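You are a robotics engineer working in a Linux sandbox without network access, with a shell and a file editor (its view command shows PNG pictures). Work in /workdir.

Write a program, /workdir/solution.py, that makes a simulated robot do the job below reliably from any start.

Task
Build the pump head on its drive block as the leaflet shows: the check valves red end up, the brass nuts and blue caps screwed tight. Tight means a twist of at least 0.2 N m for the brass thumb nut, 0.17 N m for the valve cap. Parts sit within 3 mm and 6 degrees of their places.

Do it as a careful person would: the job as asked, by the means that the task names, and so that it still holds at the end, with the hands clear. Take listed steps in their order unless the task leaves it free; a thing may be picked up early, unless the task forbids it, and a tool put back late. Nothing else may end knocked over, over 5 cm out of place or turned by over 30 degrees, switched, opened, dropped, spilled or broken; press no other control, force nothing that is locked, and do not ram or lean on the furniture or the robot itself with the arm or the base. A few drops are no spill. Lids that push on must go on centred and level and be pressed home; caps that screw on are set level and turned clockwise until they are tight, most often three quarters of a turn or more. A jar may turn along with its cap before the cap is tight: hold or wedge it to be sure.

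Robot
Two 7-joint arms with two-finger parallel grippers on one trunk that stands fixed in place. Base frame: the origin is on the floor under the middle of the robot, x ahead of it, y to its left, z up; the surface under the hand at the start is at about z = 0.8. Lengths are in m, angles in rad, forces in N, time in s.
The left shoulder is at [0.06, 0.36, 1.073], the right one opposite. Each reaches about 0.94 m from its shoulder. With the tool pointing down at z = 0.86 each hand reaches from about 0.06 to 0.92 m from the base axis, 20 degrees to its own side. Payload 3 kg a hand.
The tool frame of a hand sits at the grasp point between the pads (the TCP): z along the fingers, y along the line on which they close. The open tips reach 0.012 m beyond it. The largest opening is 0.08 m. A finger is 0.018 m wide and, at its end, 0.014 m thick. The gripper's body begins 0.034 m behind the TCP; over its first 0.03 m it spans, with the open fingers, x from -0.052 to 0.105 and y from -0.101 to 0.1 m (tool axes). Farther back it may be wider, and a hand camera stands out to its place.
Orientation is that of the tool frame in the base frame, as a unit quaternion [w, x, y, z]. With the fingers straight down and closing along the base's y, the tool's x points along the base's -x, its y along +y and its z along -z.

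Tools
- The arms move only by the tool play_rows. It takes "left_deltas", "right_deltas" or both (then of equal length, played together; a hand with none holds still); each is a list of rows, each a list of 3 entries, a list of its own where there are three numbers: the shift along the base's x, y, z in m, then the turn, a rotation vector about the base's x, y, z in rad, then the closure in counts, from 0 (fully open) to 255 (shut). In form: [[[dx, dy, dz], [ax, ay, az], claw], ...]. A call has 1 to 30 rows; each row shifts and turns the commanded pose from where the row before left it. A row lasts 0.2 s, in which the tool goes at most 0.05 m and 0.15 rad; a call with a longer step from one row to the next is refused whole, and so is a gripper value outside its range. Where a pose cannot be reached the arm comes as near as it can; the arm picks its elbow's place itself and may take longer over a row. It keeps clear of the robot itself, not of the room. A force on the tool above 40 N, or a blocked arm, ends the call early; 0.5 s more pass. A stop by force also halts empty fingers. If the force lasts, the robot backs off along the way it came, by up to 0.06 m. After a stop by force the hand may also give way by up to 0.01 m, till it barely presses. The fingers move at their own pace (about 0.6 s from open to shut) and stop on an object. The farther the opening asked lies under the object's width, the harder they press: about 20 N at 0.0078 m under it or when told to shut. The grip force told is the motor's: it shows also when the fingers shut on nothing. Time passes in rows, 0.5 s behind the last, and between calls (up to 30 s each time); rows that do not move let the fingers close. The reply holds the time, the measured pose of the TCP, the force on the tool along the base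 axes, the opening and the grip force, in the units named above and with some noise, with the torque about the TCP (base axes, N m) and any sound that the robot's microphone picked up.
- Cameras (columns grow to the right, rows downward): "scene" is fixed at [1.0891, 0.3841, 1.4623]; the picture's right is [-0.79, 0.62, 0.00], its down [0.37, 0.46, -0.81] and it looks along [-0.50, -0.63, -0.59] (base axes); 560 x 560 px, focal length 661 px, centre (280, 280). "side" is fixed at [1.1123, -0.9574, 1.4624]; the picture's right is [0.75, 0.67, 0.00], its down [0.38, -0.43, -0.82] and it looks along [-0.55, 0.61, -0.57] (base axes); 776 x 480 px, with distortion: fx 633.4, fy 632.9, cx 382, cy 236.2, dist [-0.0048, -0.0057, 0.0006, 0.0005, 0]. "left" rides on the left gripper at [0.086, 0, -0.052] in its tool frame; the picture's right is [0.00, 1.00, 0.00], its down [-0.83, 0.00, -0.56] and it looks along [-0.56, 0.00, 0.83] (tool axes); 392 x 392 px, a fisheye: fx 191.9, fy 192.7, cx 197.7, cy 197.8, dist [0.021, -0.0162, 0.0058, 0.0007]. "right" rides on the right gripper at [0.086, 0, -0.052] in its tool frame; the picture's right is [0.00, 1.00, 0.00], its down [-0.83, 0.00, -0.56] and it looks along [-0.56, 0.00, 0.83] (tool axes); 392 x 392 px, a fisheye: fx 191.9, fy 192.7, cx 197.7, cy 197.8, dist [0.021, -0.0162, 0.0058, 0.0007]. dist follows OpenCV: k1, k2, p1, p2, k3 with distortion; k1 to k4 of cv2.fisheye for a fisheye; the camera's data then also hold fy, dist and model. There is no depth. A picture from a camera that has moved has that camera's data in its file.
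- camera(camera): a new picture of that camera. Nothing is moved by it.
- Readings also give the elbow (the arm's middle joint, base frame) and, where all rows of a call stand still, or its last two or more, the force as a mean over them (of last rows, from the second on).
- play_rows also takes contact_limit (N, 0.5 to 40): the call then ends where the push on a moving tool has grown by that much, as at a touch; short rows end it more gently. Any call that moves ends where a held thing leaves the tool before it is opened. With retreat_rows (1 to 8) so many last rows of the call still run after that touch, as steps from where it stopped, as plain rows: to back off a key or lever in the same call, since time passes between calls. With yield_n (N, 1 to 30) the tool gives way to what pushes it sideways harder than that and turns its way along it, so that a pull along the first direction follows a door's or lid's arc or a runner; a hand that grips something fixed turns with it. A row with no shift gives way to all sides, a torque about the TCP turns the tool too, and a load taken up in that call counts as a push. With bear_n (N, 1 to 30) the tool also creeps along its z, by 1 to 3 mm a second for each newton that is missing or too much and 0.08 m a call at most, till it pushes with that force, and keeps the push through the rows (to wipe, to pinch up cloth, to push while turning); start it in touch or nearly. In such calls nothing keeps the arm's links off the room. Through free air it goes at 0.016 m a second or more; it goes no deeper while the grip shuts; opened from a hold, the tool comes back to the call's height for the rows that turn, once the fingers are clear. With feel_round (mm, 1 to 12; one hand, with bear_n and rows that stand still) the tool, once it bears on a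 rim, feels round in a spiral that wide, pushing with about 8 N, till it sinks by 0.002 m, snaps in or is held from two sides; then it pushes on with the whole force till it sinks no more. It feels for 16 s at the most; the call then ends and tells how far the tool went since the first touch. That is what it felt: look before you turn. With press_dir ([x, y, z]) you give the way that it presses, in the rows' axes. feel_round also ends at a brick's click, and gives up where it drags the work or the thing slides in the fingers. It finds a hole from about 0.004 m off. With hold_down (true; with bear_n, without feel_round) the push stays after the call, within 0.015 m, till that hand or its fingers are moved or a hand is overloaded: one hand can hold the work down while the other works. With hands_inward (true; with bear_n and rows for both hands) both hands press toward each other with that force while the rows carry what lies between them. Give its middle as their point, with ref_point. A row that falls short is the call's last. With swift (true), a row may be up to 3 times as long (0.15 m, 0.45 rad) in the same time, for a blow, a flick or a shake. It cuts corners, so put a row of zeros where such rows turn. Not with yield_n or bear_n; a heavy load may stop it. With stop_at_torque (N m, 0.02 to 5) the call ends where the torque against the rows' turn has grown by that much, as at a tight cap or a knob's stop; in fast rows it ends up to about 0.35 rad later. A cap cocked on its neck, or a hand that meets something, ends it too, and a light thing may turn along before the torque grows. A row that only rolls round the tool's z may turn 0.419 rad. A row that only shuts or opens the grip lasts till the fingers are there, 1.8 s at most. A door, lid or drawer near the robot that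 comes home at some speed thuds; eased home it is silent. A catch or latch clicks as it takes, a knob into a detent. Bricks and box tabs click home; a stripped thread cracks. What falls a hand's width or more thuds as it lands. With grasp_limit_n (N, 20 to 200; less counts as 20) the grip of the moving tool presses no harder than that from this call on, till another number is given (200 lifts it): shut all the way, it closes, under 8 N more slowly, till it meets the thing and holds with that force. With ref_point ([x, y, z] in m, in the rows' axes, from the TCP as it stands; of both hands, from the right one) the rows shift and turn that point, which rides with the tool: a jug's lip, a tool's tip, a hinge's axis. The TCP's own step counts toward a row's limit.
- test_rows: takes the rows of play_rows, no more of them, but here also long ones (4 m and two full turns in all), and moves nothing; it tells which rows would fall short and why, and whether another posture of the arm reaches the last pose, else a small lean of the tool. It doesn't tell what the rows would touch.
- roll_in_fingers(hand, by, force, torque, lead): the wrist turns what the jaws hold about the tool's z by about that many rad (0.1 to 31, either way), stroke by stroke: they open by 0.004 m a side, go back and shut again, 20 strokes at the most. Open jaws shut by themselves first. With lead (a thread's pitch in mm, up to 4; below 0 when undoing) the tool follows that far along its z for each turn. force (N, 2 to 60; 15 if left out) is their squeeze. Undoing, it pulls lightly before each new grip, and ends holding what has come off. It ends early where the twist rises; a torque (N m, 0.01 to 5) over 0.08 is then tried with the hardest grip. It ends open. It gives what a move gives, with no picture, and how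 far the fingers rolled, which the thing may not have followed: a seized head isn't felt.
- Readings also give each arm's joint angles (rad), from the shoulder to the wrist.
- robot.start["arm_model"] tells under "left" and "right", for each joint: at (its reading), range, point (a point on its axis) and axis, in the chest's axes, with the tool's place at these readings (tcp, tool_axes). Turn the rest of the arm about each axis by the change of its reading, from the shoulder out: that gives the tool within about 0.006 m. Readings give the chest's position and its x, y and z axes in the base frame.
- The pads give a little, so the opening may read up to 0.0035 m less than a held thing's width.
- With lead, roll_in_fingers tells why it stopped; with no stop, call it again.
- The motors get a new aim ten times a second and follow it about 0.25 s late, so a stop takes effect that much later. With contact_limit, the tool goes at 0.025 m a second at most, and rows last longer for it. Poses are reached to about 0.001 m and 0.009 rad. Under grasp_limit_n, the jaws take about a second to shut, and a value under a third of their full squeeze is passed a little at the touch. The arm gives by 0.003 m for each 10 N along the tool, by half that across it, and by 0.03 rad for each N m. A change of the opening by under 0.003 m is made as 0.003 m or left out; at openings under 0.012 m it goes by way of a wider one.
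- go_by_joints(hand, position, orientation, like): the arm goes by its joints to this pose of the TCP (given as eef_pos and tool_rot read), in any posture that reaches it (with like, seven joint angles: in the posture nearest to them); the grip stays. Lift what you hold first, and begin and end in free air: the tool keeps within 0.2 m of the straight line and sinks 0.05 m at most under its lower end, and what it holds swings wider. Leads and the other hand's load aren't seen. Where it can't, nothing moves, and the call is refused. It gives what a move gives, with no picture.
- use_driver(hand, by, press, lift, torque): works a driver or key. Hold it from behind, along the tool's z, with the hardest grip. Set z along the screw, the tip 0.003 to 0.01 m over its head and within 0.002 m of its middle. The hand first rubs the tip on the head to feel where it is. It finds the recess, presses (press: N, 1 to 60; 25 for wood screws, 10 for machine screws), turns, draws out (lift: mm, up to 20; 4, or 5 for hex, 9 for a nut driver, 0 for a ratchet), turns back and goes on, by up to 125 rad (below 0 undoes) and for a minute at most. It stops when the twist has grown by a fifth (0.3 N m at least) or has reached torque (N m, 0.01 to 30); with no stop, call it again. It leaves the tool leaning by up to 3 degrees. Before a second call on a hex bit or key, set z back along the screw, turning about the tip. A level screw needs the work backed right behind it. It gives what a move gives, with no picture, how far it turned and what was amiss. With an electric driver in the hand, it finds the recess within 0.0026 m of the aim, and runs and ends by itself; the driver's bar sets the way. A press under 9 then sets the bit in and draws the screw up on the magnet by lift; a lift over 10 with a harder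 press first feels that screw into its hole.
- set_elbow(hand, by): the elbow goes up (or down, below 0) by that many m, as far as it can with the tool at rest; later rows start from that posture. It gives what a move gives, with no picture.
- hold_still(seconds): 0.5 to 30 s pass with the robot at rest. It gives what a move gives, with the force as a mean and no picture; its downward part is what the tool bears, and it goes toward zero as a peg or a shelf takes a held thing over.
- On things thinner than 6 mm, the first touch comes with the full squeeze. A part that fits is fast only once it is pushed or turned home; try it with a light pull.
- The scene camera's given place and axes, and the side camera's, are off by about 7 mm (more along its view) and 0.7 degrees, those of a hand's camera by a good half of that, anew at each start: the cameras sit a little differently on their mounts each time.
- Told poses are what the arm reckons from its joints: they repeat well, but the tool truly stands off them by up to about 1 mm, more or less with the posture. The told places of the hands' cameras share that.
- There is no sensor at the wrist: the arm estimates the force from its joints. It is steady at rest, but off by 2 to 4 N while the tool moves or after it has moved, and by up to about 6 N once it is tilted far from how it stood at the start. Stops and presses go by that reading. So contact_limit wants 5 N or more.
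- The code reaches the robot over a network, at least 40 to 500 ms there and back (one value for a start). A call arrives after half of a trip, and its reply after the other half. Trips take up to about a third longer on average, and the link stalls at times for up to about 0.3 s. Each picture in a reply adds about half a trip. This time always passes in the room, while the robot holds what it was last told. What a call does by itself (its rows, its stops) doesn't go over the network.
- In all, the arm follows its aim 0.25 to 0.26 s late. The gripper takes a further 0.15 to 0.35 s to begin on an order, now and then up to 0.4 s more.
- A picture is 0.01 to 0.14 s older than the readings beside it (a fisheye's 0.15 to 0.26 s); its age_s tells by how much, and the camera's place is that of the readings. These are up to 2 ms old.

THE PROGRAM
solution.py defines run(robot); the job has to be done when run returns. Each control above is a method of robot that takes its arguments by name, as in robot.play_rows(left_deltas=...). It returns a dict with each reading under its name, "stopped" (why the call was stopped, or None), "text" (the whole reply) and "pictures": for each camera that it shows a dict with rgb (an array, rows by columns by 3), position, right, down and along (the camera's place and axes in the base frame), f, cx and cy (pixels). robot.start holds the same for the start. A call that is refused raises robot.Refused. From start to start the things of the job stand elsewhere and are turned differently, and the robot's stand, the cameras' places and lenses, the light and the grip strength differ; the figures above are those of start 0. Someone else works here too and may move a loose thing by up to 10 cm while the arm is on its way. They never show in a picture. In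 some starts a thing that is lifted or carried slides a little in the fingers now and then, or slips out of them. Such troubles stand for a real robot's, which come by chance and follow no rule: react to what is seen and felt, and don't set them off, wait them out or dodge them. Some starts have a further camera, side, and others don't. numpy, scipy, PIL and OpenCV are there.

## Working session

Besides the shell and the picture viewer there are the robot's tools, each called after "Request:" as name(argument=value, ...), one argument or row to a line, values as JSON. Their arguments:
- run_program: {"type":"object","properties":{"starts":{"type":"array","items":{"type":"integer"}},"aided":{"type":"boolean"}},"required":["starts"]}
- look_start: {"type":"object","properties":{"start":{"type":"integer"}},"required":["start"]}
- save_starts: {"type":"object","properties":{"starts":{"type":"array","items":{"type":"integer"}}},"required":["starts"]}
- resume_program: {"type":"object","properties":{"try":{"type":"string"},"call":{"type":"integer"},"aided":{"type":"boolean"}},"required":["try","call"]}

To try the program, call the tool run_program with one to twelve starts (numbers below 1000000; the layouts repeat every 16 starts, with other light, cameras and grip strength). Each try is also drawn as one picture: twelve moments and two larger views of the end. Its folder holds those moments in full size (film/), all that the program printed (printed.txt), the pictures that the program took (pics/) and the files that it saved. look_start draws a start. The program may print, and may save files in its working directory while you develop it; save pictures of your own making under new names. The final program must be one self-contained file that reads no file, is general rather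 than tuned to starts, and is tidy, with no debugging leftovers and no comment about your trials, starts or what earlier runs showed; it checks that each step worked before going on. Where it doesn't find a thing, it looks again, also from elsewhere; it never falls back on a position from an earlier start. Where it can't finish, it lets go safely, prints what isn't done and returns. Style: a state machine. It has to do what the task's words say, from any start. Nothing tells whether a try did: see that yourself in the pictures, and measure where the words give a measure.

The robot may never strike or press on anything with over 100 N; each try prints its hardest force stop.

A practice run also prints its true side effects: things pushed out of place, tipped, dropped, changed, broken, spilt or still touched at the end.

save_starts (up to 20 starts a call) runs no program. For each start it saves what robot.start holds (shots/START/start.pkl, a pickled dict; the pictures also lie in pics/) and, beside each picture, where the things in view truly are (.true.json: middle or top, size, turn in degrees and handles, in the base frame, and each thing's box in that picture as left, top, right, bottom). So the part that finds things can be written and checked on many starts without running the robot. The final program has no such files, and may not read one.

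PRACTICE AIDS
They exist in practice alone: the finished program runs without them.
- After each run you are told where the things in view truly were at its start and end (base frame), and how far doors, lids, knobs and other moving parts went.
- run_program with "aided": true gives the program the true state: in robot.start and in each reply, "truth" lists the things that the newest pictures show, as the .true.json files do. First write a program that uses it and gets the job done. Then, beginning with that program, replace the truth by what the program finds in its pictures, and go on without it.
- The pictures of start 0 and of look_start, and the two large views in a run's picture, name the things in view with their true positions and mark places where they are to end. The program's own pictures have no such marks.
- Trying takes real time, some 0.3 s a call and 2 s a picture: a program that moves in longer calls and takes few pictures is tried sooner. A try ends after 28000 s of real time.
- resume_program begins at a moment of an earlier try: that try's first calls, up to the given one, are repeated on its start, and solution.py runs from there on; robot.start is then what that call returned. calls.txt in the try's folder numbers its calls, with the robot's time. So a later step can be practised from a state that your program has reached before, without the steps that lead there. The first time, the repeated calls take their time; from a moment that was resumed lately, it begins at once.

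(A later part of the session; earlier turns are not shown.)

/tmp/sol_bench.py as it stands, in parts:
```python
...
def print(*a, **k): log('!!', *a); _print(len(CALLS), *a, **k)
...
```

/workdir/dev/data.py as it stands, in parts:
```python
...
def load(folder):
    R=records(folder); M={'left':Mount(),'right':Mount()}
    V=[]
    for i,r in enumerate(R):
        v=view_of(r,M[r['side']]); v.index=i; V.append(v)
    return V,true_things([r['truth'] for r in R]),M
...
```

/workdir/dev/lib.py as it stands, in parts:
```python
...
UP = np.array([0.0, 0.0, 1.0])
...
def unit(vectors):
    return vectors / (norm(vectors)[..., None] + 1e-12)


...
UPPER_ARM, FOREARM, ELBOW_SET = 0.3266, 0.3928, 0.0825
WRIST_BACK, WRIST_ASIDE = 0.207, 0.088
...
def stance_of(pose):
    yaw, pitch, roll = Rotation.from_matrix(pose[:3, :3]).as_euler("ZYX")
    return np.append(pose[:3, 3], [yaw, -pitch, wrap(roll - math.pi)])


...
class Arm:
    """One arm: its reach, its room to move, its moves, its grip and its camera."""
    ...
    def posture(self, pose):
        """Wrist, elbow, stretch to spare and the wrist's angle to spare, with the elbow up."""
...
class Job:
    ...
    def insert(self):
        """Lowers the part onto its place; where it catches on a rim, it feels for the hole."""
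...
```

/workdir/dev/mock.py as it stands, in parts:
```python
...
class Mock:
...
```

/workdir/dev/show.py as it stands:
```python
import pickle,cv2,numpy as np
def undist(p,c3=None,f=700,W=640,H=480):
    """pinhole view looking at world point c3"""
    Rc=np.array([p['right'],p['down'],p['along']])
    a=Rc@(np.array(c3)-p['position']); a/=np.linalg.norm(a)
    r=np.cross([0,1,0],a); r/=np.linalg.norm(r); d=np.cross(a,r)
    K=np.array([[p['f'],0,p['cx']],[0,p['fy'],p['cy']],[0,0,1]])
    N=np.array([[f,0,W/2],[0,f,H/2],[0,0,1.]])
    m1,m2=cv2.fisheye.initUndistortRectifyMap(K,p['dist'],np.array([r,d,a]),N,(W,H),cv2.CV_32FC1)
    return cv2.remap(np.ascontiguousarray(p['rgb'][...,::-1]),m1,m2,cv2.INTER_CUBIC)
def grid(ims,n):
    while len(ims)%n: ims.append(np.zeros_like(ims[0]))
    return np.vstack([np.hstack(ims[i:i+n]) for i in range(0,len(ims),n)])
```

```bash
cd /workdir && export OMP_NUM_THREADS=1 && cat > dev/k4.py <<'EOF'
import sys; sys.path.insert(0,'/workdir/dev')
from data import *
from mock import Mock
np.set_printoptions(precision=2,suppress=True)
m=Mock(0); arms={s:Arm(m,s,dict(m.start)) for s in('left','right')}
rows=[]
for f in sorted(glob.glob('/workdir/runs/02[4-8]_start*/calls.pkl')):
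    C=pickle.load(open(f,'rb'))
    for i,c in enumerate(C[:-1]):
        s=c['side']; r=c['reply']
        if c['control']!='play_rows' or s+'_elbow' not in r or c['tag'] not in('set_down','pick','drag'): continue
        if 'contact_limit' not in C[i+1]['args'] and not r['stopped'] or 'contact_limit' in c['args']: continue
        if abs(stance_of(c['pose'])[4])<.6: continue
        a=arms[s]; w,e,st,ang=a.posture(c['pose']); q=r[s+'_joint angles']; E=np.array(r[s+'_elbow']); ax=c['pose'][:3,2]
        hub=c['pose'][:3,3]-WRIST_BACK*ax; fore=unit(w-e-ELBOW_SET*unit(UP-unit(w-a.shoulder)[2]*unit(w-a.shoulder))); n=unit(np.cross(UP,w-a.shoulder)); dn=np.cross(n,fore)
        bend=math.acos(fore@ax); q5=math.atan2(ax@n,ax@dn)
        rows.append((abs(q5),bend,e[2]-E[2],q[4],q[5],stance_of(c['pose'])[4],f[14:25],i,c['tag'],s,(r['stopped'] or '')[32:70]))
for r in sorted(rows): print('q5 %.2f bend %.2f | sag %.2f real q5 %.2f q6 %.2f | lean %.2f'%r[:6],*r[6:])
EOF
python3 dev/k4.py
```

```text
q5 0.03 bend 1.76 | sag 0.01 real q5 -0.26 q6 1.75 | lean 0.90 028_start42 981 pick right 
q5 0.20 bend 2.08 | sag 0.00 real q5 0.07 q6 2.03 | lean 1.18 028_start46 154 set_down left 
q5 0.20 bend 0.34 | sag 0.03 real q5 -1.18 q6 0.52 | lean 0.70 028_start33 716 pick left 
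q5 0.23 bend 0.33 | sag 0.00 real q5 -0.33 q6 0.33 | lean 0.70 026_start1/ 205 pick left 
q5 0.25 bend 2.07 | sag 0.01 real q5 0.42 q6 2.09 | lean 0.99 028_start45 1078 set_down right the arm was blocked (hand on something
q5 0.25 bend 2.06 | sag 0.01 real q5 0.42 q6 2.08 | lean 0.99 028_start45 1079 set_down right he arm was blocked (hand on something 
q5 0.29 bend 2.04 | sag 0.01 real q5 0.46 q6 2.07 | lean 0.99 028_start45 1080 set_down right he arm was blocked; the commanded pose
q5 0.36 bend 1.66 | sag 0.02 real q5 -0.67 q6 1.75 | lean 0.80 028_start33 241 pick right 
q5 0.37 bend 1.67 | sag 0.01 real q5 -0.69 q6 1.77 | lean 0.80 028_start33 229 set_down right 
q5 0.40 bend 1.93 | sag 0.00 real q5 -0.24 q6 1.87 | lean 1.01 028_start45 1081 set_down right 
q5 0.45 bend 1.98 | sag 0.01 real q5 -0.12 q6 1.90 | lean 1.05 028_start37 709 set_down right 
q5 0.58 bend 1.15 | sag 0.00 real q5 0.71 q6 1.16 | lean -0.62 028_start46 808 set_down right 
q5 0.60 bend 1.66 | sag 0.00 real q5 0.59 q6 1.63 | lean 0.90 028_start46 1138 pick right 
q5 0.64 bend 1.13 | sag 0.04 real q5 0.00 q6 0.95 | lean -0.62 028_start33 1191 set_down left 
q5 0.79 bend 1.28 | sag 0.00 real q5 -0.68 q6 1.14 | lean 0.90 028_start46 800 pick right 
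q5 0.79 bend 1.57 | sag 0.00 real q5 -0.85 q6 1.58 | lean 0.90 028_start33 1183 pick left 
q5 0.82 bend 1.02 | sag 0.00 real q5 -0.67 q6 0.87 | lean 0.70 028_start45 743 pick left 
q5 0.84 bend 1.39 | sag 0.00 real q5 0.93 q6 1.41 | lean 0.90 028_start43 1211 pick right 
q5 0.85 bend 1.41 | sag 0.00 real q5 0.91 q6 1.40 | lean 1.06 028_start40 1293 set_down left 
q5 0.87 bend 1.03 | sag 0.03 real q5 0.20 q6 0.80 | lean -0.71 028_start33 252 set_down right 
q5 0.93 bend 1.39 | sag 0.00 real q5 -0.69 q6 1.31 | lean 0.93 028_start47 776 set_down right 
q5 0.94 bend 1.35 | sag 0.01 real q5 -1.28 q6 1.49 | lean 0.93 027_start26 352 set_down right 
q5 0.97 bend 1.75 | sag 0.01 real q5 -1.11 q6 1.85 | lean 1.37 028_start47 624 set_down right 
q5 0.97 bend 1.49 | sag 0.00 real q5 -0.65 q6 1.39 | lean 1.00 028_start43 1242 set_down right 
q5 0.97 bend 1.49 | sag 0.00 real q5 -0.68 q6 1.40 | lean 1.01 027_start26 375 set_down right 
q5 0.98 bend 1.01 | sag 0.01 real q5 -1.21 q6 1.18 | lean 0.80 028_start33 221 pick right 
q5 1.01 bend 1.48 | sag 0.00 real q5 0.94 q6 1.46 | lean 1.03 028_start45 795 set_down left 
q5 1.02 bend 1.26 | sag 0.01 real q5 1.28 q6 1.47 | lean 1.01 028_start40 1199 set_down right 
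q5 1.03 bend 0.59 | sag 0.02 real q5 -1.45 q6 0.82 | lean 0.70 028_start33 726 set_down left 
q5 1.03 bend 0.60 | sag 0.02 real q5 -0.35 q6 0.40 | lean 0.70 026_start1/ 214 set_down left 
q5 1.05 bend 0.70 | sag 0.02 real q5 -0.55 q6 0.44 | lean -0.64 028_start46 1145 set_down right 
q5 1.08 bend 1.35 | sag 0.01 real q5 1.37 q6 1.51 | lean 1.05 028_start46 976 set_down right 
q5 1.08 bend 1.29 | sag 0.00 real q5 -0.83 q6 1.17 | lean 1.01 028_start47 943 set_down right 
q5 1.09 bend 1.19 | sag 0.01 real q5 -0.78 q6 0.99 | lean 0.97 028_start33 891 set_down right 
q5 1.11 bend 1.30 | sag 0.01 real q5 -1.31 q6 1.40 | lean 1.04 028_start47 738 set_down right 
q5 1.13 bend 1.52 | sag 0.01 real q5 -1.41 q6 1.63 | lean 1.18 028_start45 233 set_down right 
q5 1.17 bend 1.24 | sag 0.01 real q5 1.32 q6 1.32 | lean 1.06 028_start43 1145 set_down right 
q5 1.18 bend 1.18 | sag 0.03 real q5 0.49 q6 0.89 | lean 1.03 028_start42 1049 set_down right 
q5 1.23 bend 1.37 | sag 0.00 real q5 -1.34 q6 1.42 | lean 1.18 028_start33 163 set_down right 
q5 1.23 bend 1.37 | sag 0.00 real q5 -1.20 q6 1.35 | lean 1.18 028_start35 194 set_down right 
q5 1.25 bend 1.35 | sag 0.00 real q5 -1.38 q6 1.43 | lean 1.19 028_start32 155 set_down right 
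q5 1.26 bend 1.10 | sag 0.03 real q5 0.65 q6 0.81 | lean 1.04 028_start38 701 set_down left 
q5 1.29 bend 1.60 | sag 0.00 real q5 -1.30 q6 1.60 | lean 1.37 028_start42 513 set_down right 
q5 1.33 bend 1.57 | sag 0.01 real q5 -1.64 q6 1.72 | lean 1.37 028_start38 162 set_down left 
q5 1.35 bend 1.23 | sag 0.00 real q5 1.41 q6 1.26 | lean 1.18 028_start43 182 set_down right 
q5 1.36 bend 1.04 | sag 0.00 real q5 1.23 q6 0.95 | lean 1.07 028_start33 1242 set_down right 
q5 1.37 bend 1.21 | sag 0.02 real q5 0.94 q6 0.96 | lean 1.18 028_start40 329 set_down right 
q5 1.37 bend 0.94 | sag 0.00 real q5 -1.45 q6 0.99 | lean 1.01 028_start42 1149 set_down right 
q5 1.41 bend 1.04 | sag 0.00 real q5 -1.34 q6 0.93 | lean 1.03 028_start47 860 set_down right 
q5 1.42 bend 1.21 | sag 0.00 real q5 -1.48 q6 1.26 | lean 1.18 028_start43 251 set_down left 
q5 1.45 bend 1.13 | sag 0.00 real q5 1.50 q6 1.17 | lean 1.18 028_start45 363 set_down right 
q5 1.51 bend 1.07 | sag 0.00 real q5 1.62 q6 1.17 | lean 1.18 028_start37 135 set_down right 
q5 1.54 bend 0.81 | sag 0.00 real q5 -1.65 q6 0.93 | lean 0.97 028_start38 390 set_down left 
q5 1.55 bend 0.79 | sag 0.00 real q5 1.54 q6 0.78 | lean 0.94 028_start33 913 set_down right 
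q5 1.57 bend 1.02 | sag 0.00 real q5 1.60 q6 1.04 | lean 1.18 028_start40 137 set_down right 
q5 1.58 bend 1.02 | sag 0.01 real q5 1.33 q6 0.84 | lean 1.18 028_start35 262 set_down right 
q5 1.70 bend 0.77 | sag 0.12 real q5 0.13 q6 0.11 | lean 1.07 028_start36 160 set_down right the arm was blocked; the commanded pos
q5 1.73 bend 0.92 | sag 0.02 real q5 -1.53 q6 0.61 | lean 1.05 028_start45 936 set_down right 
q5 1.79 bend 0.65 | sag 0.01 real q5 1.53 q6 0.48 | lean 1.06 028_start35 1507 set_down left 
q5 1.80 bend 0.87 | sag 0.15 real q5 0.18 q6 0.11 | lean 1.19 028_start36 162 set_down right he arm was blocked (upper arm on somet
q5 1.96 bend 1.28 | sag 0.00 real q5 -1.96 q6 1.36 | lean 1.37 028_start38 256 set_down right 
q5 1.99 bend 0.65 | sag 0.00 real q5 -1.96 q6 0.68 | lean 1.01 028_start33 1120 set_down right 
q5 2.10 bend 0.66 | sag 0.15 real q5 0.17 q6 -0.20 | lean 1.18 028_start36 161 set_down right he arm was blocked (upper arm on somet
q5 2.14 bend 0.80 | sag 0.01 real q5 -2.01 q6 0.64 | lean 1.18 028_start47 409 set_down left 
q5 2.19 bend 1.04 | sag 0.00 real q5 -2.13 q6 1.02 | lean 1.18 028_start42 349 set_down left 
q5 2.24 bend 0.60 | sag 0.01 real q5 2.13 q6 0.38 | lean 0.95 028_start40 1371 set_down right 
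q5 2.42 bend 0.40 | sag 0.01 real q5 -2.27 q6 0.58 | lean 0.98 028_start35 619 set_down right 
q5 2.44 bend 0.61 | sag 0.03 real q5 -2.38 q6 0.34 | lean 1.07 028_start43 1406 set_down right 
q5 2.50 bend 0.78 | sag -0.00 real q5 2.49 q6 0.83 | lean 1.37 028_start45 522 set_down right 
q5 2.59 bend 0.55 | sag -0.00 real q5 2.48 q6 0.53 | lean 1.07 028_start45 1127 set_down right 
q5 2.68 bend 0.80 | sag -0.00 real q5 -2.58 q6 0.85 | lean 1.05 028_start35 813 set_down right 
q5 2.72 bend 0.62 | sag -0.00 real q5 -2.62 q6 0.61 | lean 1.06 028_start42 1281 set_down right 
q5 2.85 bend 0.69 | sag 0.02 real q5 2.77 q6 0.64 | lean 1.37 028_start35 523 set_down right 
q5 3.03 bend 0.38 | sag -0.00 real q5 -2.63 q6 0.38 | lean 1.03 028_start33 998 set_down right 
```

```bash
cd /workdir && sed -n 225,236p runs/028_start32/calls.txt | cut -c1-300; grep -c . runs/028_start32/calls.txt; grep -h "no clear way\|out of reach\|fell short" runs/02[4-8]*/log.txt | cut -c6-120 | sort | uniq -c; grep -v "measure\|slide\|hold" runs/028_start33/log.txt | awk '$1>=281 && $1<=710' | cut -c1-300 | head -90
```

```text
225 316.3 s test_rows
226 316.6 s test_rows
227 316.8 s test_rows
228 317.0 s test_rows
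229 317.2 s test_rows
230 317.5 s test_rows
231 317.7 s test_rows
232 318.2 s test_rows
233 318.4 s test_rows
234 318.7 s test_rows
235 318.9 s test_rows
236 319.1 s test_rows
335
      2 !! approach: the left arm has no clear way
      1 !! approach: the right arm did not get through (out of reach)
      1 !! approach: the right arm has no clear way
      1 !! finish: the left arm has no clear way
      1 !! finish: the right arm has no clear way
      1 !! recover: the right arm did not get through (out of reach)
      1 !! search: the left arm fell short
      2 !! set_down: the right arm fell short
     51 !! set_down: the right arm has no clear way
     11 !! survey: the left arm did not get through (out of reach)
      3 !! survey: the left arm has no clear way
      1 !! sweep: the left arm did not get through (out of reach)
 281 DROPPING wash plate@[ 0.7254 -0.3394  0.9271]/-164.5 [ 0.722  -0.3239  0.9444  0.2734 -0.     -0.7513]
 281 !! carry: the wash plate has left the fingers
 281 RECOVER t530 wash plate@[ 0.7255 -0.3393  0.9271]/-164.5 
 282 SEARCH t532 wash plate@[ 0.7255 -0.3393  0.9271]/-164.5 
 293   stock wash plate [0.73[ 0.768 -0.25 ] 0.70[ 0.768 -0.25 ] 0.37[ 0.764 -0.245] 0.19[ 0.536 -0.352] 0.18[ 0.537 -0.299] 0.17[ 0.542 -0.326]] <true [  43.2   83.4 -117.7] z0.8 yaw128 tilt90>
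 293 EXAMINE t546 wash plate@[ 0.761  -0.2559  0.816 ]/128.2 
 303   stock wash plate [0.73[ 0.768 -0.25 ] 0.71[ 0.768 -0.251] 0.31[ 0.763 -0.254] 0.15[ 0.574 -0.315] 0.13[ 0.604 -0.314] 0.11[ 0.577 -0.235]] <true [-1.1  0.4 -0. ] z0.8 yaw128 tilt90>
 303 PLAN t571 wash plate@[ 0.775  -0.2449  0.816 ]/-51.8 
 303 APPROACH t571 wash plate@[ 0.775  -0.2449  0.816 ]/-51.8 right [ 0.768 -0.25   0.823 -0.905  0.     0.   ] spot (array([ 0.82, -0.36,  0.8 ]), 0.0, array([ 0.82, -0.36,  0.84,  2.24, -0.  , -0.64]))
 309 PICK t580 wash plate@[ 0.7749 -0.2446  0.816 ]/-51.8 
 316   between sup 0.70 #107 <true [-0.9  0.2 -0. ] z0.8 yaw128 tilt90>
 319 SET_DOWN t591 wash plate@[ 0.775  -0.2443  0.8416]/-51.8 right [ 0.768 -0.25   0.823 -0.905 -0.     0.   ] spot (array([ 0.82, -0.36,  0.8 ]), 0.0, array([ 0.82, -0.36,  0.84,  2.24, -0.  , -0.64]))
 326 SEARCH t609 wash plate@[ 0.82 -0.36  0.8 ]/128.2 
 338   stock wash plate [0.77[ 0.833 -0.348] 0.76[ 0.833 -0.348] 0.34[ 0.834 -0.345] 0.21[ 0.6   -0.477] 0.20[ 0.603 -0.475] 0.12[ 0.59  -0.528]] <true [13. 13.  7.] z0.8 yaw-52 tilt90>
 338 EXAMINE t631 wash plate@[ 0.8264 -0.3532  0.816 ]/128.4 
 347   stock wash plate [0.73[ 0.833 -0.348] 0.72[ 0.833 -0.348] 0.26[ 0.827 -0.348] 0.14[ 0.622 -0.39 ] 0.13[ 0.628 -0.387] 0.11[ 0.621 -0.39 ]] <true [-0.5  0.6 -0. ] z0.8 yaw-52 tilt90>
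 347 PLAN t654 wash plate@[ 0.8263 -0.3534  0.816 ]/128.4 
 347 APPROACH t654 wash plate@[ 0.8263 -0.3534  0.816 ]/128.4 right [ 0.833 -0.348  0.823 -0.901  0.     0.   ] spot (array([ 0.76, -0.54,  0.8 ]), 0.0, array([ 0.76, -0.54,  0.84, -3.  , -0.  ,  0.64]))
 353 PICK t664 wash plate@[ 0.8263 -0.3527  0.816 ]/128.4 
 359   between sup 0.74 #121 <true [-0.4  0.1 -0. ] z0.8 yaw-52 tilt90>
 362 SET_DOWN t675 wash plate@[ 0.8262 -0.3521  0.8416]/128.3 right [ 0.833 -0.347  0.823 -0.9   -0.     0.   ] spot (array([ 0.76, -0.54,  0.8 ]), 0.0, array([ 0.76, -0.54,  0.84, -3.  , -0.  ,  0.64]))
 368 SEARCH t691 wash plate@[ 0.76 -0.54  0.8 ]/8.4 
 380   stock wash plate [0.76[ 0.763 -0.554] 0.76[ 0.763 -0.554] 0.39[ 0.765 -0.556] 0.23[ 0.565 -0.521] 0.19[ 0.549 -0.503] 0.12[ 0.639 -0.526]] <true [  2. -14.   7.] z0.8 yaw-172 tilt90>
 380 EXAMINE t705 wash plate@[ 0.7616 -0.5455  0.816 ]/7.8 
 389   stock wash plate [0.72[ 0.763 -0.554] 0.71[ 0.763 -0.554] 0.28[ 0.762 -0.55 ] 0.18[ 0.573 -0.515] 0.15[ 0.635 -0.531] 0.11[ 0.634 -0.531]] <true [-0.9  0.5 -0. ] z0.8 yaw-172 tilt90>
 389 PLAN t729 wash plate@[ 0.7617 -0.5455  0.816 ]/7.8 
 389 APPROACH t729 wash plate@[ 0.7617 -0.5455  0.816 ]/7.8 right [ 0.763 -0.554  0.823  3.277  0.     0.   ] spot (array([0.58, 0.08, 0.8 ]), 0.0, array([ 0.58,  0.08,  0.84, -1.96, -0.  ,  0.64]))
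 395 PICK t738 wash plate@[ 0.7605 -0.5458  0.816 ]/7.8 
 403   between sup 0.46 #135 <true [ 0.2  0.7 -0. ] z0.8 yaw-172 tilt90>
 406 SET_DOWN t749 wash plate@[ 0.7602 -0.5462  0.8407]/7.7 right [ 0.762 -0.555  0.823 -3.005 -0.     0.   ] spot (array([0.58, 0.08, 0.8 ]), 0.0, array([ 0.58,  0.08,  0.84, -1.96, -0.  ,  0.64]))
 412 SEARCH t768 wash plate@[0.58 0.08 0.8 ]/67.8 
 423   stock wash plate [0.76[0.589 0.077] 0.76[0.589 0.077] 0.31[0.587 0.077] 0.07[ 0.524 -0.022] 0.03[ 0.677 -0.028] 0.03[0.677 0.013]] <true [ 8. -3.  7.] z0.8 yaw-112 tilt90>
 423 EXAMINE t780 wash plate@[0.5804 0.0798 0.816 ]/68.4 
 434   stock wash plate [0.75[0.588 0.077] 0.72[0.588 0.077] 0.31[0.593 0.075] 0.12[ 0.691 -0.02 ] 0.12[ 0.692 -0.023] 0.11[ 0.684 -0.001]] <true [-0.7  0.5 -0. ] z0.8 yaw-112 tilt90>
 434 PLAN t811 wash plate@[0.58   0.0805 0.816 ]/68.3 
 434 APPROACH t811 wash plate@[0.58   0.0805 0.816 ]/68.3 right [0.588 0.077 0.823 4.333 0.    0.   ] spot (array([0.44, 0.22, 0.8 ]), 0.0, array([ 0.44,  0.22,  0.84, -2.47, -0.  ,  0.64]))
 442 PICK t830 wash plate@[0.5806 0.0801 0.816 ]/68.4 
 450   between sup 0.59 #149 <true [-1.   0.2 -0. ] z0.8 yaw-112 tilt90>
 453 SET_DOWN t841 wash plate@[0.5806 0.0802 0.8414]/68.2 right [ 0.589  0.077  0.823 -1.948 -0.     0.   ] spot (array([0.44, 0.22, 0.8 ]), 0.0, array([ 0.44,  0.22,  0.84, -2.47, -0.  ,  0.64]))
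 458 SEARCH t854 wash plate@[0.44 0.22 0.8 ]/38.3 
 469   stock wash plate [0.77[0.454 0.203] 0.77[0.454 0.203] 0.31[0.456 0.208] 0.20[0.503 0.009] 0.19[0.502 0.01 ] 0.15[ 0.487 -0.007]] <true [ 13. -16.   7.] z0.8 yaw-144 tilt90>
 469 EXAMINE t867 wash plate@[0.4491 0.2105 0.816 ]/35.8 
 480   stock wash plate [0.75[0.454 0.204] 0.73[0.454 0.204] 0.30[0.45  0.208] 0.08[0.455 0.275] 0.05[0.458 0.272]] <true [-1.4  0.8 -0. ] z0.8 yaw-144 tilt90>
 480 PLAN t897 wash plate@[0.4484 0.2111 0.816 ]/35.7 
 480 APPROACH t897 wash plate@[0.4484 0.2111 0.816 ]/35.7 right [0.454 0.204 0.823 3.764 0.    0.   ] spot (array([0.44, 0.22, 0.8 ]), 0.0, array([ 0.44,  0.22,  0.84, -2.52, -0.  ,  0.64]))
 488 PICK t914 wash plate@[0.4493 0.2106 0.816 ]/35.7 
 496   between sup 0.58 #163 <true [-1.5  0.7 -0. ] z0.8 yaw-144 tilt90>
 499 SET_DOWN t926 wash plate@[0.4489 0.2103 0.8409]/35.7 right [ 0.455  0.203  0.823 -2.518 -0.     0.   ] spot (array([0.44, 0.22, 0.8 ]), 0.0, array([ 0.44,  0.22,  0.84, -2.52, -0.  ,  0.64]))
 504 SEARCH t938 wash plate@[0.44 0.22 0.8 ]/35.7 
 515   stock wash plate [0.76[0.453 0.201] 0.73[0.453 0.201] 0.30[0.453 0.2  ] 0.15[0.488 0.   ] 0.14[0.488 0.001] 0.14[ 0.492 -0.01 ]] <true [ 12. -18.   7.] z0.8 yaw-145 tilt90>
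 515 EXAMINE t951 wash plate@[0.4479 0.2087 0.816 ]/34.9 
 526   stock wash plate [0.76[0.453 0.202] 0.73[0.453 0.202] 0.27[0.45  0.205] 0.09[0.456 0.272] 0.07[0.46  0.271]] <true [-1.1  0.7 -0. ] z0.8 yaw-145 tilt90>
 526 PLAN t981 wash plate@[0.4475 0.2092 0.816 ]/34.7 
 526 APPROACH t981 wash plate@[0.4475 0.2092 0.816 ]/34.7 right [0.453 0.202 0.823 3.748 0.    0.   ] spot (array([0.44, 0.22, 0.8 ]), 0.0, array([ 0.44,  0.22,  0.84, -2.54,  0.  ,  0.64]))
 534 PICK t999 wash plate@[0.4485 0.2089 0.816 ]/34.9 
 542   between sup 0.18 #177 <true [-1.7  0.5 -0. ] z0.8 yaw-145 tilt90>
 542 !! pick: the wash plate is not between the fingers
 542 RECOVER t1008 wash plate@[0.4485 0.2089 0.816 ]/34.9 
 543 SEARCH t1010 wash plate@[0.4485 0.2089 0.816 ]/34.9 
 554 PLAN t1021 wash plate@[0.4478 0.2087 0.816 ]/35.0 
 554 APPROACH t1021 wash plate@[0.4478 0.2087 0.816 ]/35.0 right [0.453 0.201 0.823 0.61  0.    0.   ] spot (array([0.44, 0.22, 0.8 ]), 0.0, array([ 0.44,  0.22,  0.84,  0.61, -0.  , -0.64]))
 561 PICK t1034 wash plate@[0.448  0.2088 0.816 ]/34.8 
 567   between sup 0.37 #186 <true [-1.2  0.6 -0. ] z0.8 yaw-145 tilt90>
 570 SET_DOWN t1044 wash plate@[0.4478 0.2088 0.8408]/34.8 right [ 0.453  0.201  0.823  0.608 -0.     0.   ] spot (array([0.44, 0.22, 0.8 ]), 0.0, array([ 0.44,  0.22,  0.84,  0.61, -0.  , -0.64]))
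 575 SEARCH t1056 wash plate@[0.44 0.22 0.8 ]/35.0 
 586   stock wash plate [0.74[0.45  0.207] 0.74[0.45  0.207] 0.29[0.45  0.207] 0.10[0.297 0.317] 0.09[0.296 0.343] 0.08[0.488 0.   ]] <true [  9. -13.   7.] z0.8 yaw-146 tilt90>
 586 EXAMINE t1068 wash plate@[0.455  0.1992 0.816 ]/-145.7 
 599   stock wash plate [0.74[0.449 0.207] 0.73[0.449 0.207] 0.28[0.447 0.211] 0.08[0.447 0.28 ] 0.07[0.447 0.28 ]] <true [-0.9  0.3 -0. ] z0.8 yaw-146 tilt90>
 599 PLAN t1102 wash plate@[0.4444 0.2143 0.816 ]/34.2 
 599 APPROACH t1102 wash plate@[0.4444 0.2143 0.816 ]/34.2 right [0.449 0.207 0.823 0.597 0.    0.   ] spot (array([0.44, 0.22, 0.8 ]), 0.0, array([ 0.44,  0.22,  0.84,  0.6 , -0.  , -0.64]))
 607 PICK t1121 wash plate@[0.4452 0.2142 0.816 ]/34.3 
 613   between sup 0.75 #200 <true [-1.3  0.3 -0. ] z0.8 yaw-146 tilt90>
 616 SET_DOWN t1131 wash plate@[0.4449 0.2144 0.8413]/34.3 right [ 0.45   0.207  0.823  0.599 -0.     0.   ] spot (array([0.44, 0.22, 0.8 ]), 0.0, array([ 0.44,  0.22,  0.84,  0.6 , -0.  , -0.64]))
 621 SEARCH t1143 wash plate@[0.44 0.22 0.8 ]/34.2 
 632   stock wash plate [0.76[0.452 0.208] 0.73[0.452 0.208] 0.31[0.454 0.212] 0.08[ 0.491 -0.009] 0.08[0.296 0.352] 0.07[0.296 0.32 ]] <true [ 11. -11.   7.] z0.8 yaw-146 tilt90>
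 632 EXAMINE t1155 wash plate@[0.4466 0.2155 0.816 ]/34.4 
 643   stock wash plate [0.74[0.451 0.209] 0.72[0.451 0.209] 0.29[0.448 0.213]] <true [-0.7  0.9 -0. ] z0.8 yaw-146 tilt90>
 643 PLAN t1189 wash plate@[0.4459 0.2161 0.816 ]/34.3 
 643 APPROACH t1189 wash plate@[0.4459 0.2161 0.816 ]/34.3 right [0.451 0.209 0.823 0.598 0.    0.   ] spot (array([0.44, 0.22, 0.8 ]), 0.0, array([ 0.44,  0.22,  0.84,  0.6 , -0.  , -0.64]))
 653 PICK t1212 wash plate@[0.4463 0.2159 0.816 ]/34.4 
 661   between sup 0.64 #214 <true [-0.4  0.5 -0. ] z0.8 yaw-146 tilt90>
 664 SET_DOWN t1224 wash plate@[0.4463 0.2149 0.841 ]/34.3 right [ 0.451  0.208  0.823  0.6   -0.     0.   ] spot (array([0.44, 0.22, 0.8 ]), 0.0, array([ 0.44,  0.22,  0.84,  0.6 , -0.  , -0.64]))
 669 SEARCH t1236 wash plate@[0.44 0.22 0.8 ]/34.3 
 680   stock wash plate [0.76[0.445 0.214] 0.76[0.445 0.214] 0.30[0.45  0.215] 0.10[0.296 0.342] 0.10[0.296 0.31 ] 0.09[0.296 0.306]] <true [ 4. -6.  7.] z0.8 yaw-146 tilt90>
 680 EXAMINE t1248 wash plate@[0.44   0.2218 0.816 ]/34.1 
 691   stock wash plate [0.75[0.445 0.214] 0.74[0.445 0.214] 0.29[0.442 0.219] 0.10[0.442 0.283] 0.07[0.442 0.283]] <true [-1.  -0.4 -0. ] z0.8 yaw-146 tilt90>
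 691 PLAN t1279 wash plate@[0.4397 0.2219 0.816 ]/34.0 
 691 APPROACH t1279 wash plate@[0.4397 0.2219 0.816 ]/34.0 right [0.445 0.214 0.823 0.594 0.    0.   ] spot (array([0.44, 0.22, 0.8 ]), 0.0, array([ 0.44,  0.22,  0.84,  0.59, -0.  , -0.64]))
 695 !! approach: the right arm did not get through (out of reach)
 695 RECOVER t1296 wash plate@[0.4397 0.2219 0.816 ]/34.0 
```

```bash
cd /workdir && ls && ls src dev && wc -l src/* && cat src/00_head* src/10_shapes*
```

```text
__pycache__
dev
old
pics
runs
shots
solution.py
src
start0
v
dev:
aided.py
base.py
bench.py
blind.py
build.sh
cab.py
calls.py
corr0.pkl
d1.py
d2.py
d3.py
data.py
dropdata.py
dropper.py
e_cap.py
e_far.py
e_hand.py
e_high.py
e_mech.py
e_noise.py
e_nut.py
e_sem.py
ed.py
f1.py
f2.py
f3.py
f4.py
f5.py
f6.py
fall.py
falls.pkl
far.py
g1.py
h1.py
k1.py
k2.py
k3.py
k4.py
keys.py
lib.py
m0.py
mock.py
ortho.py
p1.py
p2.py
plans.py
rec.py
s1.py
s2.py
s3.py
show.py
skip.py
slips.py
t1.py
t2.py
tail.py
top.py
v1.py
z1.py

src:
00_head.py
10_shapes.py
20_view.py
30_find.py
35_scene.py
40_arm.py
50_plan.py
60_job.py
    86 src/00_head.py
   249 src/10_shapes.py
   257 src/20_view.py
   211 src/30_find.py
   181 src/35_scene.py
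   403 src/40_arm.py
   259 src/50_plan.py
   694 src/60_job.py
  2340 total
"""Builds the pump head on its drive block, in the order of the leaflet.

The hand cameras find the parts by their colours and outlines, and are calibrated on the
drive block.  A state machine then takes each part through the same stages: locate it, bring
it within easy reach if need be, pick it, fit it, and check the result.
Lengths are in metres, angles in radians, poses are 4 x 4 matrices in the base frame.
"""
import contextlib
import copy
import functools
import itertools
import math
from collections import namedtuple

import cv2
import numpy as np
from scipy.spatial import KDTree
from scipy.spatial.transform import Rotation

BENCH = 0.8
UP = np.array([0.0, 0.0, 1.0])
BOTH = (-1, 1)


class Trouble(Exception):
    """A step did not go as planned."""


# ---------------------------------------------------------------------------- geometry

def frame(shift=(0, 0, 0), turn=(0, 0, 0)):
    pose = np.eye(4)
    pose[:3, :3] = Rotation.from_rotvec(turn).as_matrix()
    pose[:3, 3] = shift
    return pose


def upright(x, y, z, yaw=0.0):
    return frame((x, y, z), (0, 0, yaw))


def inverse(pose):
    return np.linalg.inv(pose)


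def apply(pose, points):
    return np.asarray(points) @ pose[:3, :3].T + pose[:3, 3]


def nudged(pose, shift=(0, 0, 0), turn=(0, 0, 0), about=None):
    """The pose turned about a point (its own origin if none) and shifted, in base axes."""
    about = pose[:3, 3] if about is None else about
    return frame(about + np.asarray(shift), turn) @ frame(-about) @ pose


def turn_between(a, b):
    return Rotation.from_matrix(b[:3, :3] @ a[:3, :3].T).as_rotvec()


def yaw_of(pose):
    return math.atan2(pose[1, 0], pose[0, 0])


def wrap(angle):
    return (angle + math.pi) % math.tau - math.pi


def norm(vectors):
    return np.linalg.norm(vectors, axis=-1)


def unit(vectors):
    return vectors / (norm(vectors)[..., None] + 1e-12)


def grid_of(*axes):
    return np.array(list(itertools.product(*axes)))


def bearing(start, end):
    return math.atan2(end[1] - start[1], end[0] - start[0])


def heading(angle):
    return np.stack([np.cos(angle), np.sin(angle), np.zeros_like(angle, dtype=float)], -1)


# ---------------------------------------------------------------------------- shapes

def ring(radius, z, pitch):
    """Points on a circle, with their tangents and outward normals."""
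    count = max(12, round(math.tau * radius / pitch))
    out = heading(np.arange(count) * math.tau / count)
    return radius * out + z * UP, np.cross(UP, out), out


def segment(a, b, out, pitch):
    """Points on a line, with their tangents and outward normals."""
    count = max(2, round(norm(b - a) / pitch))
    along = (np.arange(count)[:, None] + 0.5) / count
    return a + along * (b - a), np.tile(unit(b - a), (count, 1)), np.tile(out, (count, 1))


def slab(start, step, low, high):
    """Where start + t * step enters and leaves the interval from low to high."""
    step = np.where(np.abs(step) < 1e-9, 1e-9, step)
    a, b = (low - start) / step, (high - start) / step
    return np.minimum(a, b), np.maximum(a, b)


class Solid:
    """A piece of a shape.  `edges` show well from above; `low_edges` show from the side or below."""
    dark = False

    def __init__(self, edges, low_edges, place):
        self.edges, self.low_edges, self.place = edges.split(), low_edges.split(), place

    def shown(self, from_above):
        return self.edges if from_above else self.edges + self.low_edges


class Box(Solid):
    """A box on the z axis of its place.  Its top face may lie by a `crown` over its rounded edges."""

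    def __init__(self, length, width, z0, z1, edges="", low_edges="", place=np.eye(4), pitch=0.004, crown=0.0):
        super().__init__(edges, low_edges, place)
        self.low = np.array([-length / 2, -width / 2, z0])
        self.high = np.array([length / 2, width / 2, z1])
        self.pitch, self.crown = pitch, crown

    def outline(self, eye, from_above):
        edges = self.shown(from_above)
        for out in heading(np.arange(4) * math.pi / 2):
            along = np.cross(UP, out)
            middle, half = out * self.high, along * abs(along @ self.high)
            for name, z in (("top", self.high[2]), ("foot", self.low[2])):
                if name in edges:
                    start, end = (middle + sign * (half - 0.005 * along) + z * UP for sign in BOTH)
                    yield segment(start, end, out, self.pitch)
            if "side" in edges:
                corner = middle + half
                yield segment(corner + self.low * UP, corner + self.high * UP, unit(out + along), self.pitch)

    def hides(self, points, eye, grown):
        enter, leave = slab(points, eye - points, self.low - grown, self.high + grown)
        return np.maximum(enter.max(1), 0) < np.minimum(leave.min(1), 1)

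    def cloud(self):
        low, high = self.low, self.high + self.crown * UP
        grid = grid_of(*map(np.linspace, low, high, np.ceil((high - low) / (2 * self.pitch)).astype(int) + 1))
        return grid[(np.isclose(grid, low) | np.isclose(grid, high)).any(1)]


class Rod(Solid):
    """A cylinder along the z axis of its place."""

    def __init__(self, x, radius, z0, z1, edges="", low_edges="", turn=(0, 0, 0), z=0.0):
        super().__init__(edges, low_edges, frame((x, 0, z), turn))
        self.radius, self.z0, self.z1 = radius, z0, z1

    def outline(self, eye, from_above):
        edges = self.shown(from_above)
        if "top" in edges:
            yield ring(self.radius, self.z1, 0.002)
        if "foot" in edges:
            yield ring(self.radius, self.z0, 0.002)
        away = math.hypot(eye[0], eye[1])
        if "side" in edges and away > 2 * self.radius:
            for sign in BOTH:
                out = heading(math.atan2(eye[1], eye[0]) + sign * math.acos(self.radius / away))
                foot = out * self.radius
                yield segment(foot + self.z0 * UP, foot + self.z1 * UP, out, 0.003)

    def hides(self, points, eye, grown):
        step = eye - points
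        enter, leave = slab(points[:, 2], step[:, 2], self.z0 - grown, self.z1 + grown)
        a = (step[:, :2] ** 2).sum(1) + 1e-12
        b = (step[:, :2] * points[:, :2]).sum(1) / a
        root = b * b - ((points[:, :2] ** 2).sum(1) - (self.radius + grown) ** 2) / a
        half = np.sqrt(np.maximum(root, 0))
        enter = np.maximum(np.maximum(enter, -b - half), 0)
        return (root > 0) & (enter < np.minimum(np.minimum(leave, half - b), 1))

    def cloud(self):
        levels = np.linspace(self.z0, self.z1, math.ceil((self.z1 - self.z0) / 0.008) + 1)
        return np.vstack([ring(self.radius, z, 0.005)[0] for z in levels])


class Hole:
    """The dark mouth of a bore in a face that looks up (or down)."""
    dark = True

    def __init__(self, x, radius, z, facing=1):
        self.radius, self.facing, self.place = radius, facing, frame((x, 0, z))

    def outline(self, eye, _from_above):
        if self.facing * unit(eye)[2] > 0.35:
            yield ring(self.radius, 0.0, 0.0015)


class Shape:
    """A kind of thing: its solids and holes, the colour of its `painted` solids, and the tilts
    (about its x axis) in which it can come to rest after a fall."""

    def __init__(self, name, solids, holes=(), colour=None, painted=None, is_round=False, tilts=()):
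        self.name, self.solids, self.holes = name, list(solids), list(holes)
        self.colour, self.is_round, self.tilts = colour, is_round, (0.0, *tilts)
        self.painted = self.solids if painted is None else [self.solids[i] for i in painted]
        self.cloud = np.vstack([apply(s.place, s.cloud()) for s in self.solids])
        self.low, self.high = self.cloud.min(0), self.cloud.max(0)
        self.middle = (self.low + self.high) / 2
        self.radius = norm(self.cloud - self.middle).max()
        self.height = self.high[2]

    def hides(self, points, eye, grown, solids=None):
        hidden = np.zeros(len(points), bool)
        for solid in self.solids if solids is None else solids:
            into = inverse(solid.place)
            hidden |= solid.hides(apply(into, points), apply(into, eye), grown)
        return hidden

    def outline(self, eye):
        """Edge points seen from `eye`, their tangents and normals, and which rim a hole."""
        found, from_above = [], unit(eye - self.middle)[2] > 0.4
        for piece in self.solids + self.holes:
            turn = piece.place[:3, :3].T
            for points, along, out in piece.outline(apply(inverse(piece.place), eye), from_above):
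                found.append((apply(piece.place, points), along @ turn, out @ turn,
                              np.full(len(points), piece.dark)))
        columns = [np.concatenate(column) for column in zip(*found)]
        shown = ~self.hides(columns[0], eye, -0.0003)
        return [column[shown] for column in columns]

    def laid(self, tilt):
        """The pose at a tilt, with its middle over the origin and its lowest point at no height."""
        pose = frame(turn=(tilt, 0, 0))
        return nudged(pose, -np.append(apply(pose, self.middle)[:2], apply(pose, self.cloud)[:, 2].min()))


BORE_X, STUD_X = 0.025, 0.068
LYING, OVERTURNED = math.pi / 2, math.pi
BLOCK = Shape(
    "drive block",
    [Box(0.2, 0.11, 0, 0.012, "top", crown=0.003), Box(0.16, 0.046, 0.012, 0.05, "top")]
    + [Rod(s * STUD_X, 0.0029, 0.05, 0.105, "side") for s in BOTH],
    [Hole(s * BORE_X, 0.0077, 0.05) for s in BOTH], "green", [0])
PISTON = Shape(
    "piston",
    [Rod(0, 0.0068, 0, 0.036, "top side", "foot"), Rod(0, 0.0025, 0.036, 0.066, "top side")],
    colour="cream", painted=[1], is_round=True, tilts=(LYING, LYING - 0.25, LYING + 0.25))
PLATE = Shape(
    "wash plate", [Box(0.156, 0.032, 0, 0.018, "top", "foot side")],
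    [Hole(s * x, r, 0.018) for s in BOTH for x, r in ((STUD_X, 0.0034), (BORE_X, 0.003))],
    "tan", tilts=(LYING,))
SEAL = Shape(
    "piston seal", [Rod(0, 0.0069, 0, 0.0088, "top foot side")],
    [Hole(0, 0.0028, 0.0088), Hole(0, 0.0028, 0, -1)], "orange", is_round=True, tilts=(LYING,))
HEAD = Shape(
    "pump head",
    [Box(0.156, 0.032, 0, 0.028, "top", "foot side")]
    + [Rod(s * BORE_X, 0.0079, 0.028, 0.042, "top side") for s in BOTH],
    [Hole(s * x, r, z) for s in BOTH
     for x, r, z in ((STUD_X, 0.0034, 0.028), (BORE_X, 0.0053, 0.0417))], tilts=(LYING,))
NUT = Shape(
    "brass thumb nut",
    [Rod(0, 0.0128, 0.005, 0.017, "top side", "foot"), Rod(0, 0.008, 0, 0.005, "", "foot side")],
    [Hole(0, 0.0033, 0.017), Hole(0, 0.0033, 0, -1)], "brass",
    is_round=True, tilts=(0.8, LYING, OVERTURNED))
VALVE = Shape(
    "check valve",
    [Rod(0, 0.0049, 0.016, 0.024, "top foot side"), Rod(0, 0.0049, 0, 0.016, "side", "foot")],
    colour="red", painted=[0], is_round=True, tilts=(LYING, OVERTURNED))
CAP = Shape(
    "valve cap", [Rod(0, 0.0113, 0, 0.026, "top foot side")],
    [Hole(0, 0.0031, 0.0255), Hole(0, 0.009, 0, -1)], "blue", is_round=True, tilts=(LYING, OVERTURNED))
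LINK = Shape(
    "link capillary",
    [Rod(s * BORE_X, 0.0065, 0.008, 0.024, "top foot side") for s in BOTH]
    + [Rod(s * BORE_X, 0.0027, 0, 0.008, "", "foot side") for s in BOTH]
    + [Rod(s * BORE_X, 0.0015, 0.024, 0.04, "", "side") for s in BOTH]
    + [Rod(0, 0.0015, -0.019, 0.019, "side", turn=(0, math.pi / 2, 0), z=0.0452)],
    colour="tan", painted=[0, 1], tilts=(LYING,))
PISTON_HOLDER = Shape(
    "piston holder", [Box(0.189, 0.04, 0, 0.02, "top")],
    [Hole(x, 0.0033, 0.02) for x in (0.025, 0.075)], "white")
VALVE_HOLDER = Shape(
    "valve holder", [Box(0.075, 0.036, 0, 0.015, "top")],
    [Hole(s * 0.02, 0.0056, 0.015) for s in BOTH], "white")
LEAFLET = Shape(
    "leaflet",
    [Box(0.42, 0.298, -0.002, 0, "top", "", frame((0, -0.0215, 0.1345), (math.pi / 3, 0, 0)), 0.008),
     Box(0.42, 0.19, 0, 0.003, "top", pitch=0.01),
     Box(0.26, 0.08, 0, 0.15, place=frame((0, 0.04, 0)), pitch=0.01)],
    colour="white", painted=[0])


class Thing:
    """One thing on the bench, in a hand or on the block."""

    def __init__(self, shape, pose):
        self.shape, self.pose = shape, pose
        self.doubtful = self.held = self.fitted = self.fast = False

    @property
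    def middle(self):
        return apply(self.pose, self.shape.middle)

    @property
    def floor(self):
        return self.cloud()[:, 2].min()

    @property
    def tilt(self):
        return math.acos(np.clip(self.pose[2, 2], -1, 1))

    def cloud(self):
        return apply(self.pose, self.shape.cloud)

    def resting(self, tilt, floor=BENCH):
        """The same thing where it is, turned the shortest way to a tilt and set on a floor."""
        hinge = np.cross(UP, self.pose[:3, 2])
        yaw = math.atan2(hinge[1], hinge[0]) if norm(hinge) > 0.4 else yaw_of(self.pose)
        return Thing(self.shape, upright(*self.middle[:2], floor, yaw) @ self.shape.laid(tilt))

    def contains(self, points):
        local = apply(inverse(self.pose), points)
        return self.shape.hides(local, local + 0.0001, 0.0)

    def hides(self, points, eye, grown=0.0005):
        sight = unit(points - eye)
        if norm(np.cross(sight, self.middle - eye)).min(initial=1.0) > self.shape.radius:
            return np.zeros(len(points), bool)
        into = inverse(self.pose)
        return self.shape.hides(apply(into, points), apply(into, eye), grown)
```

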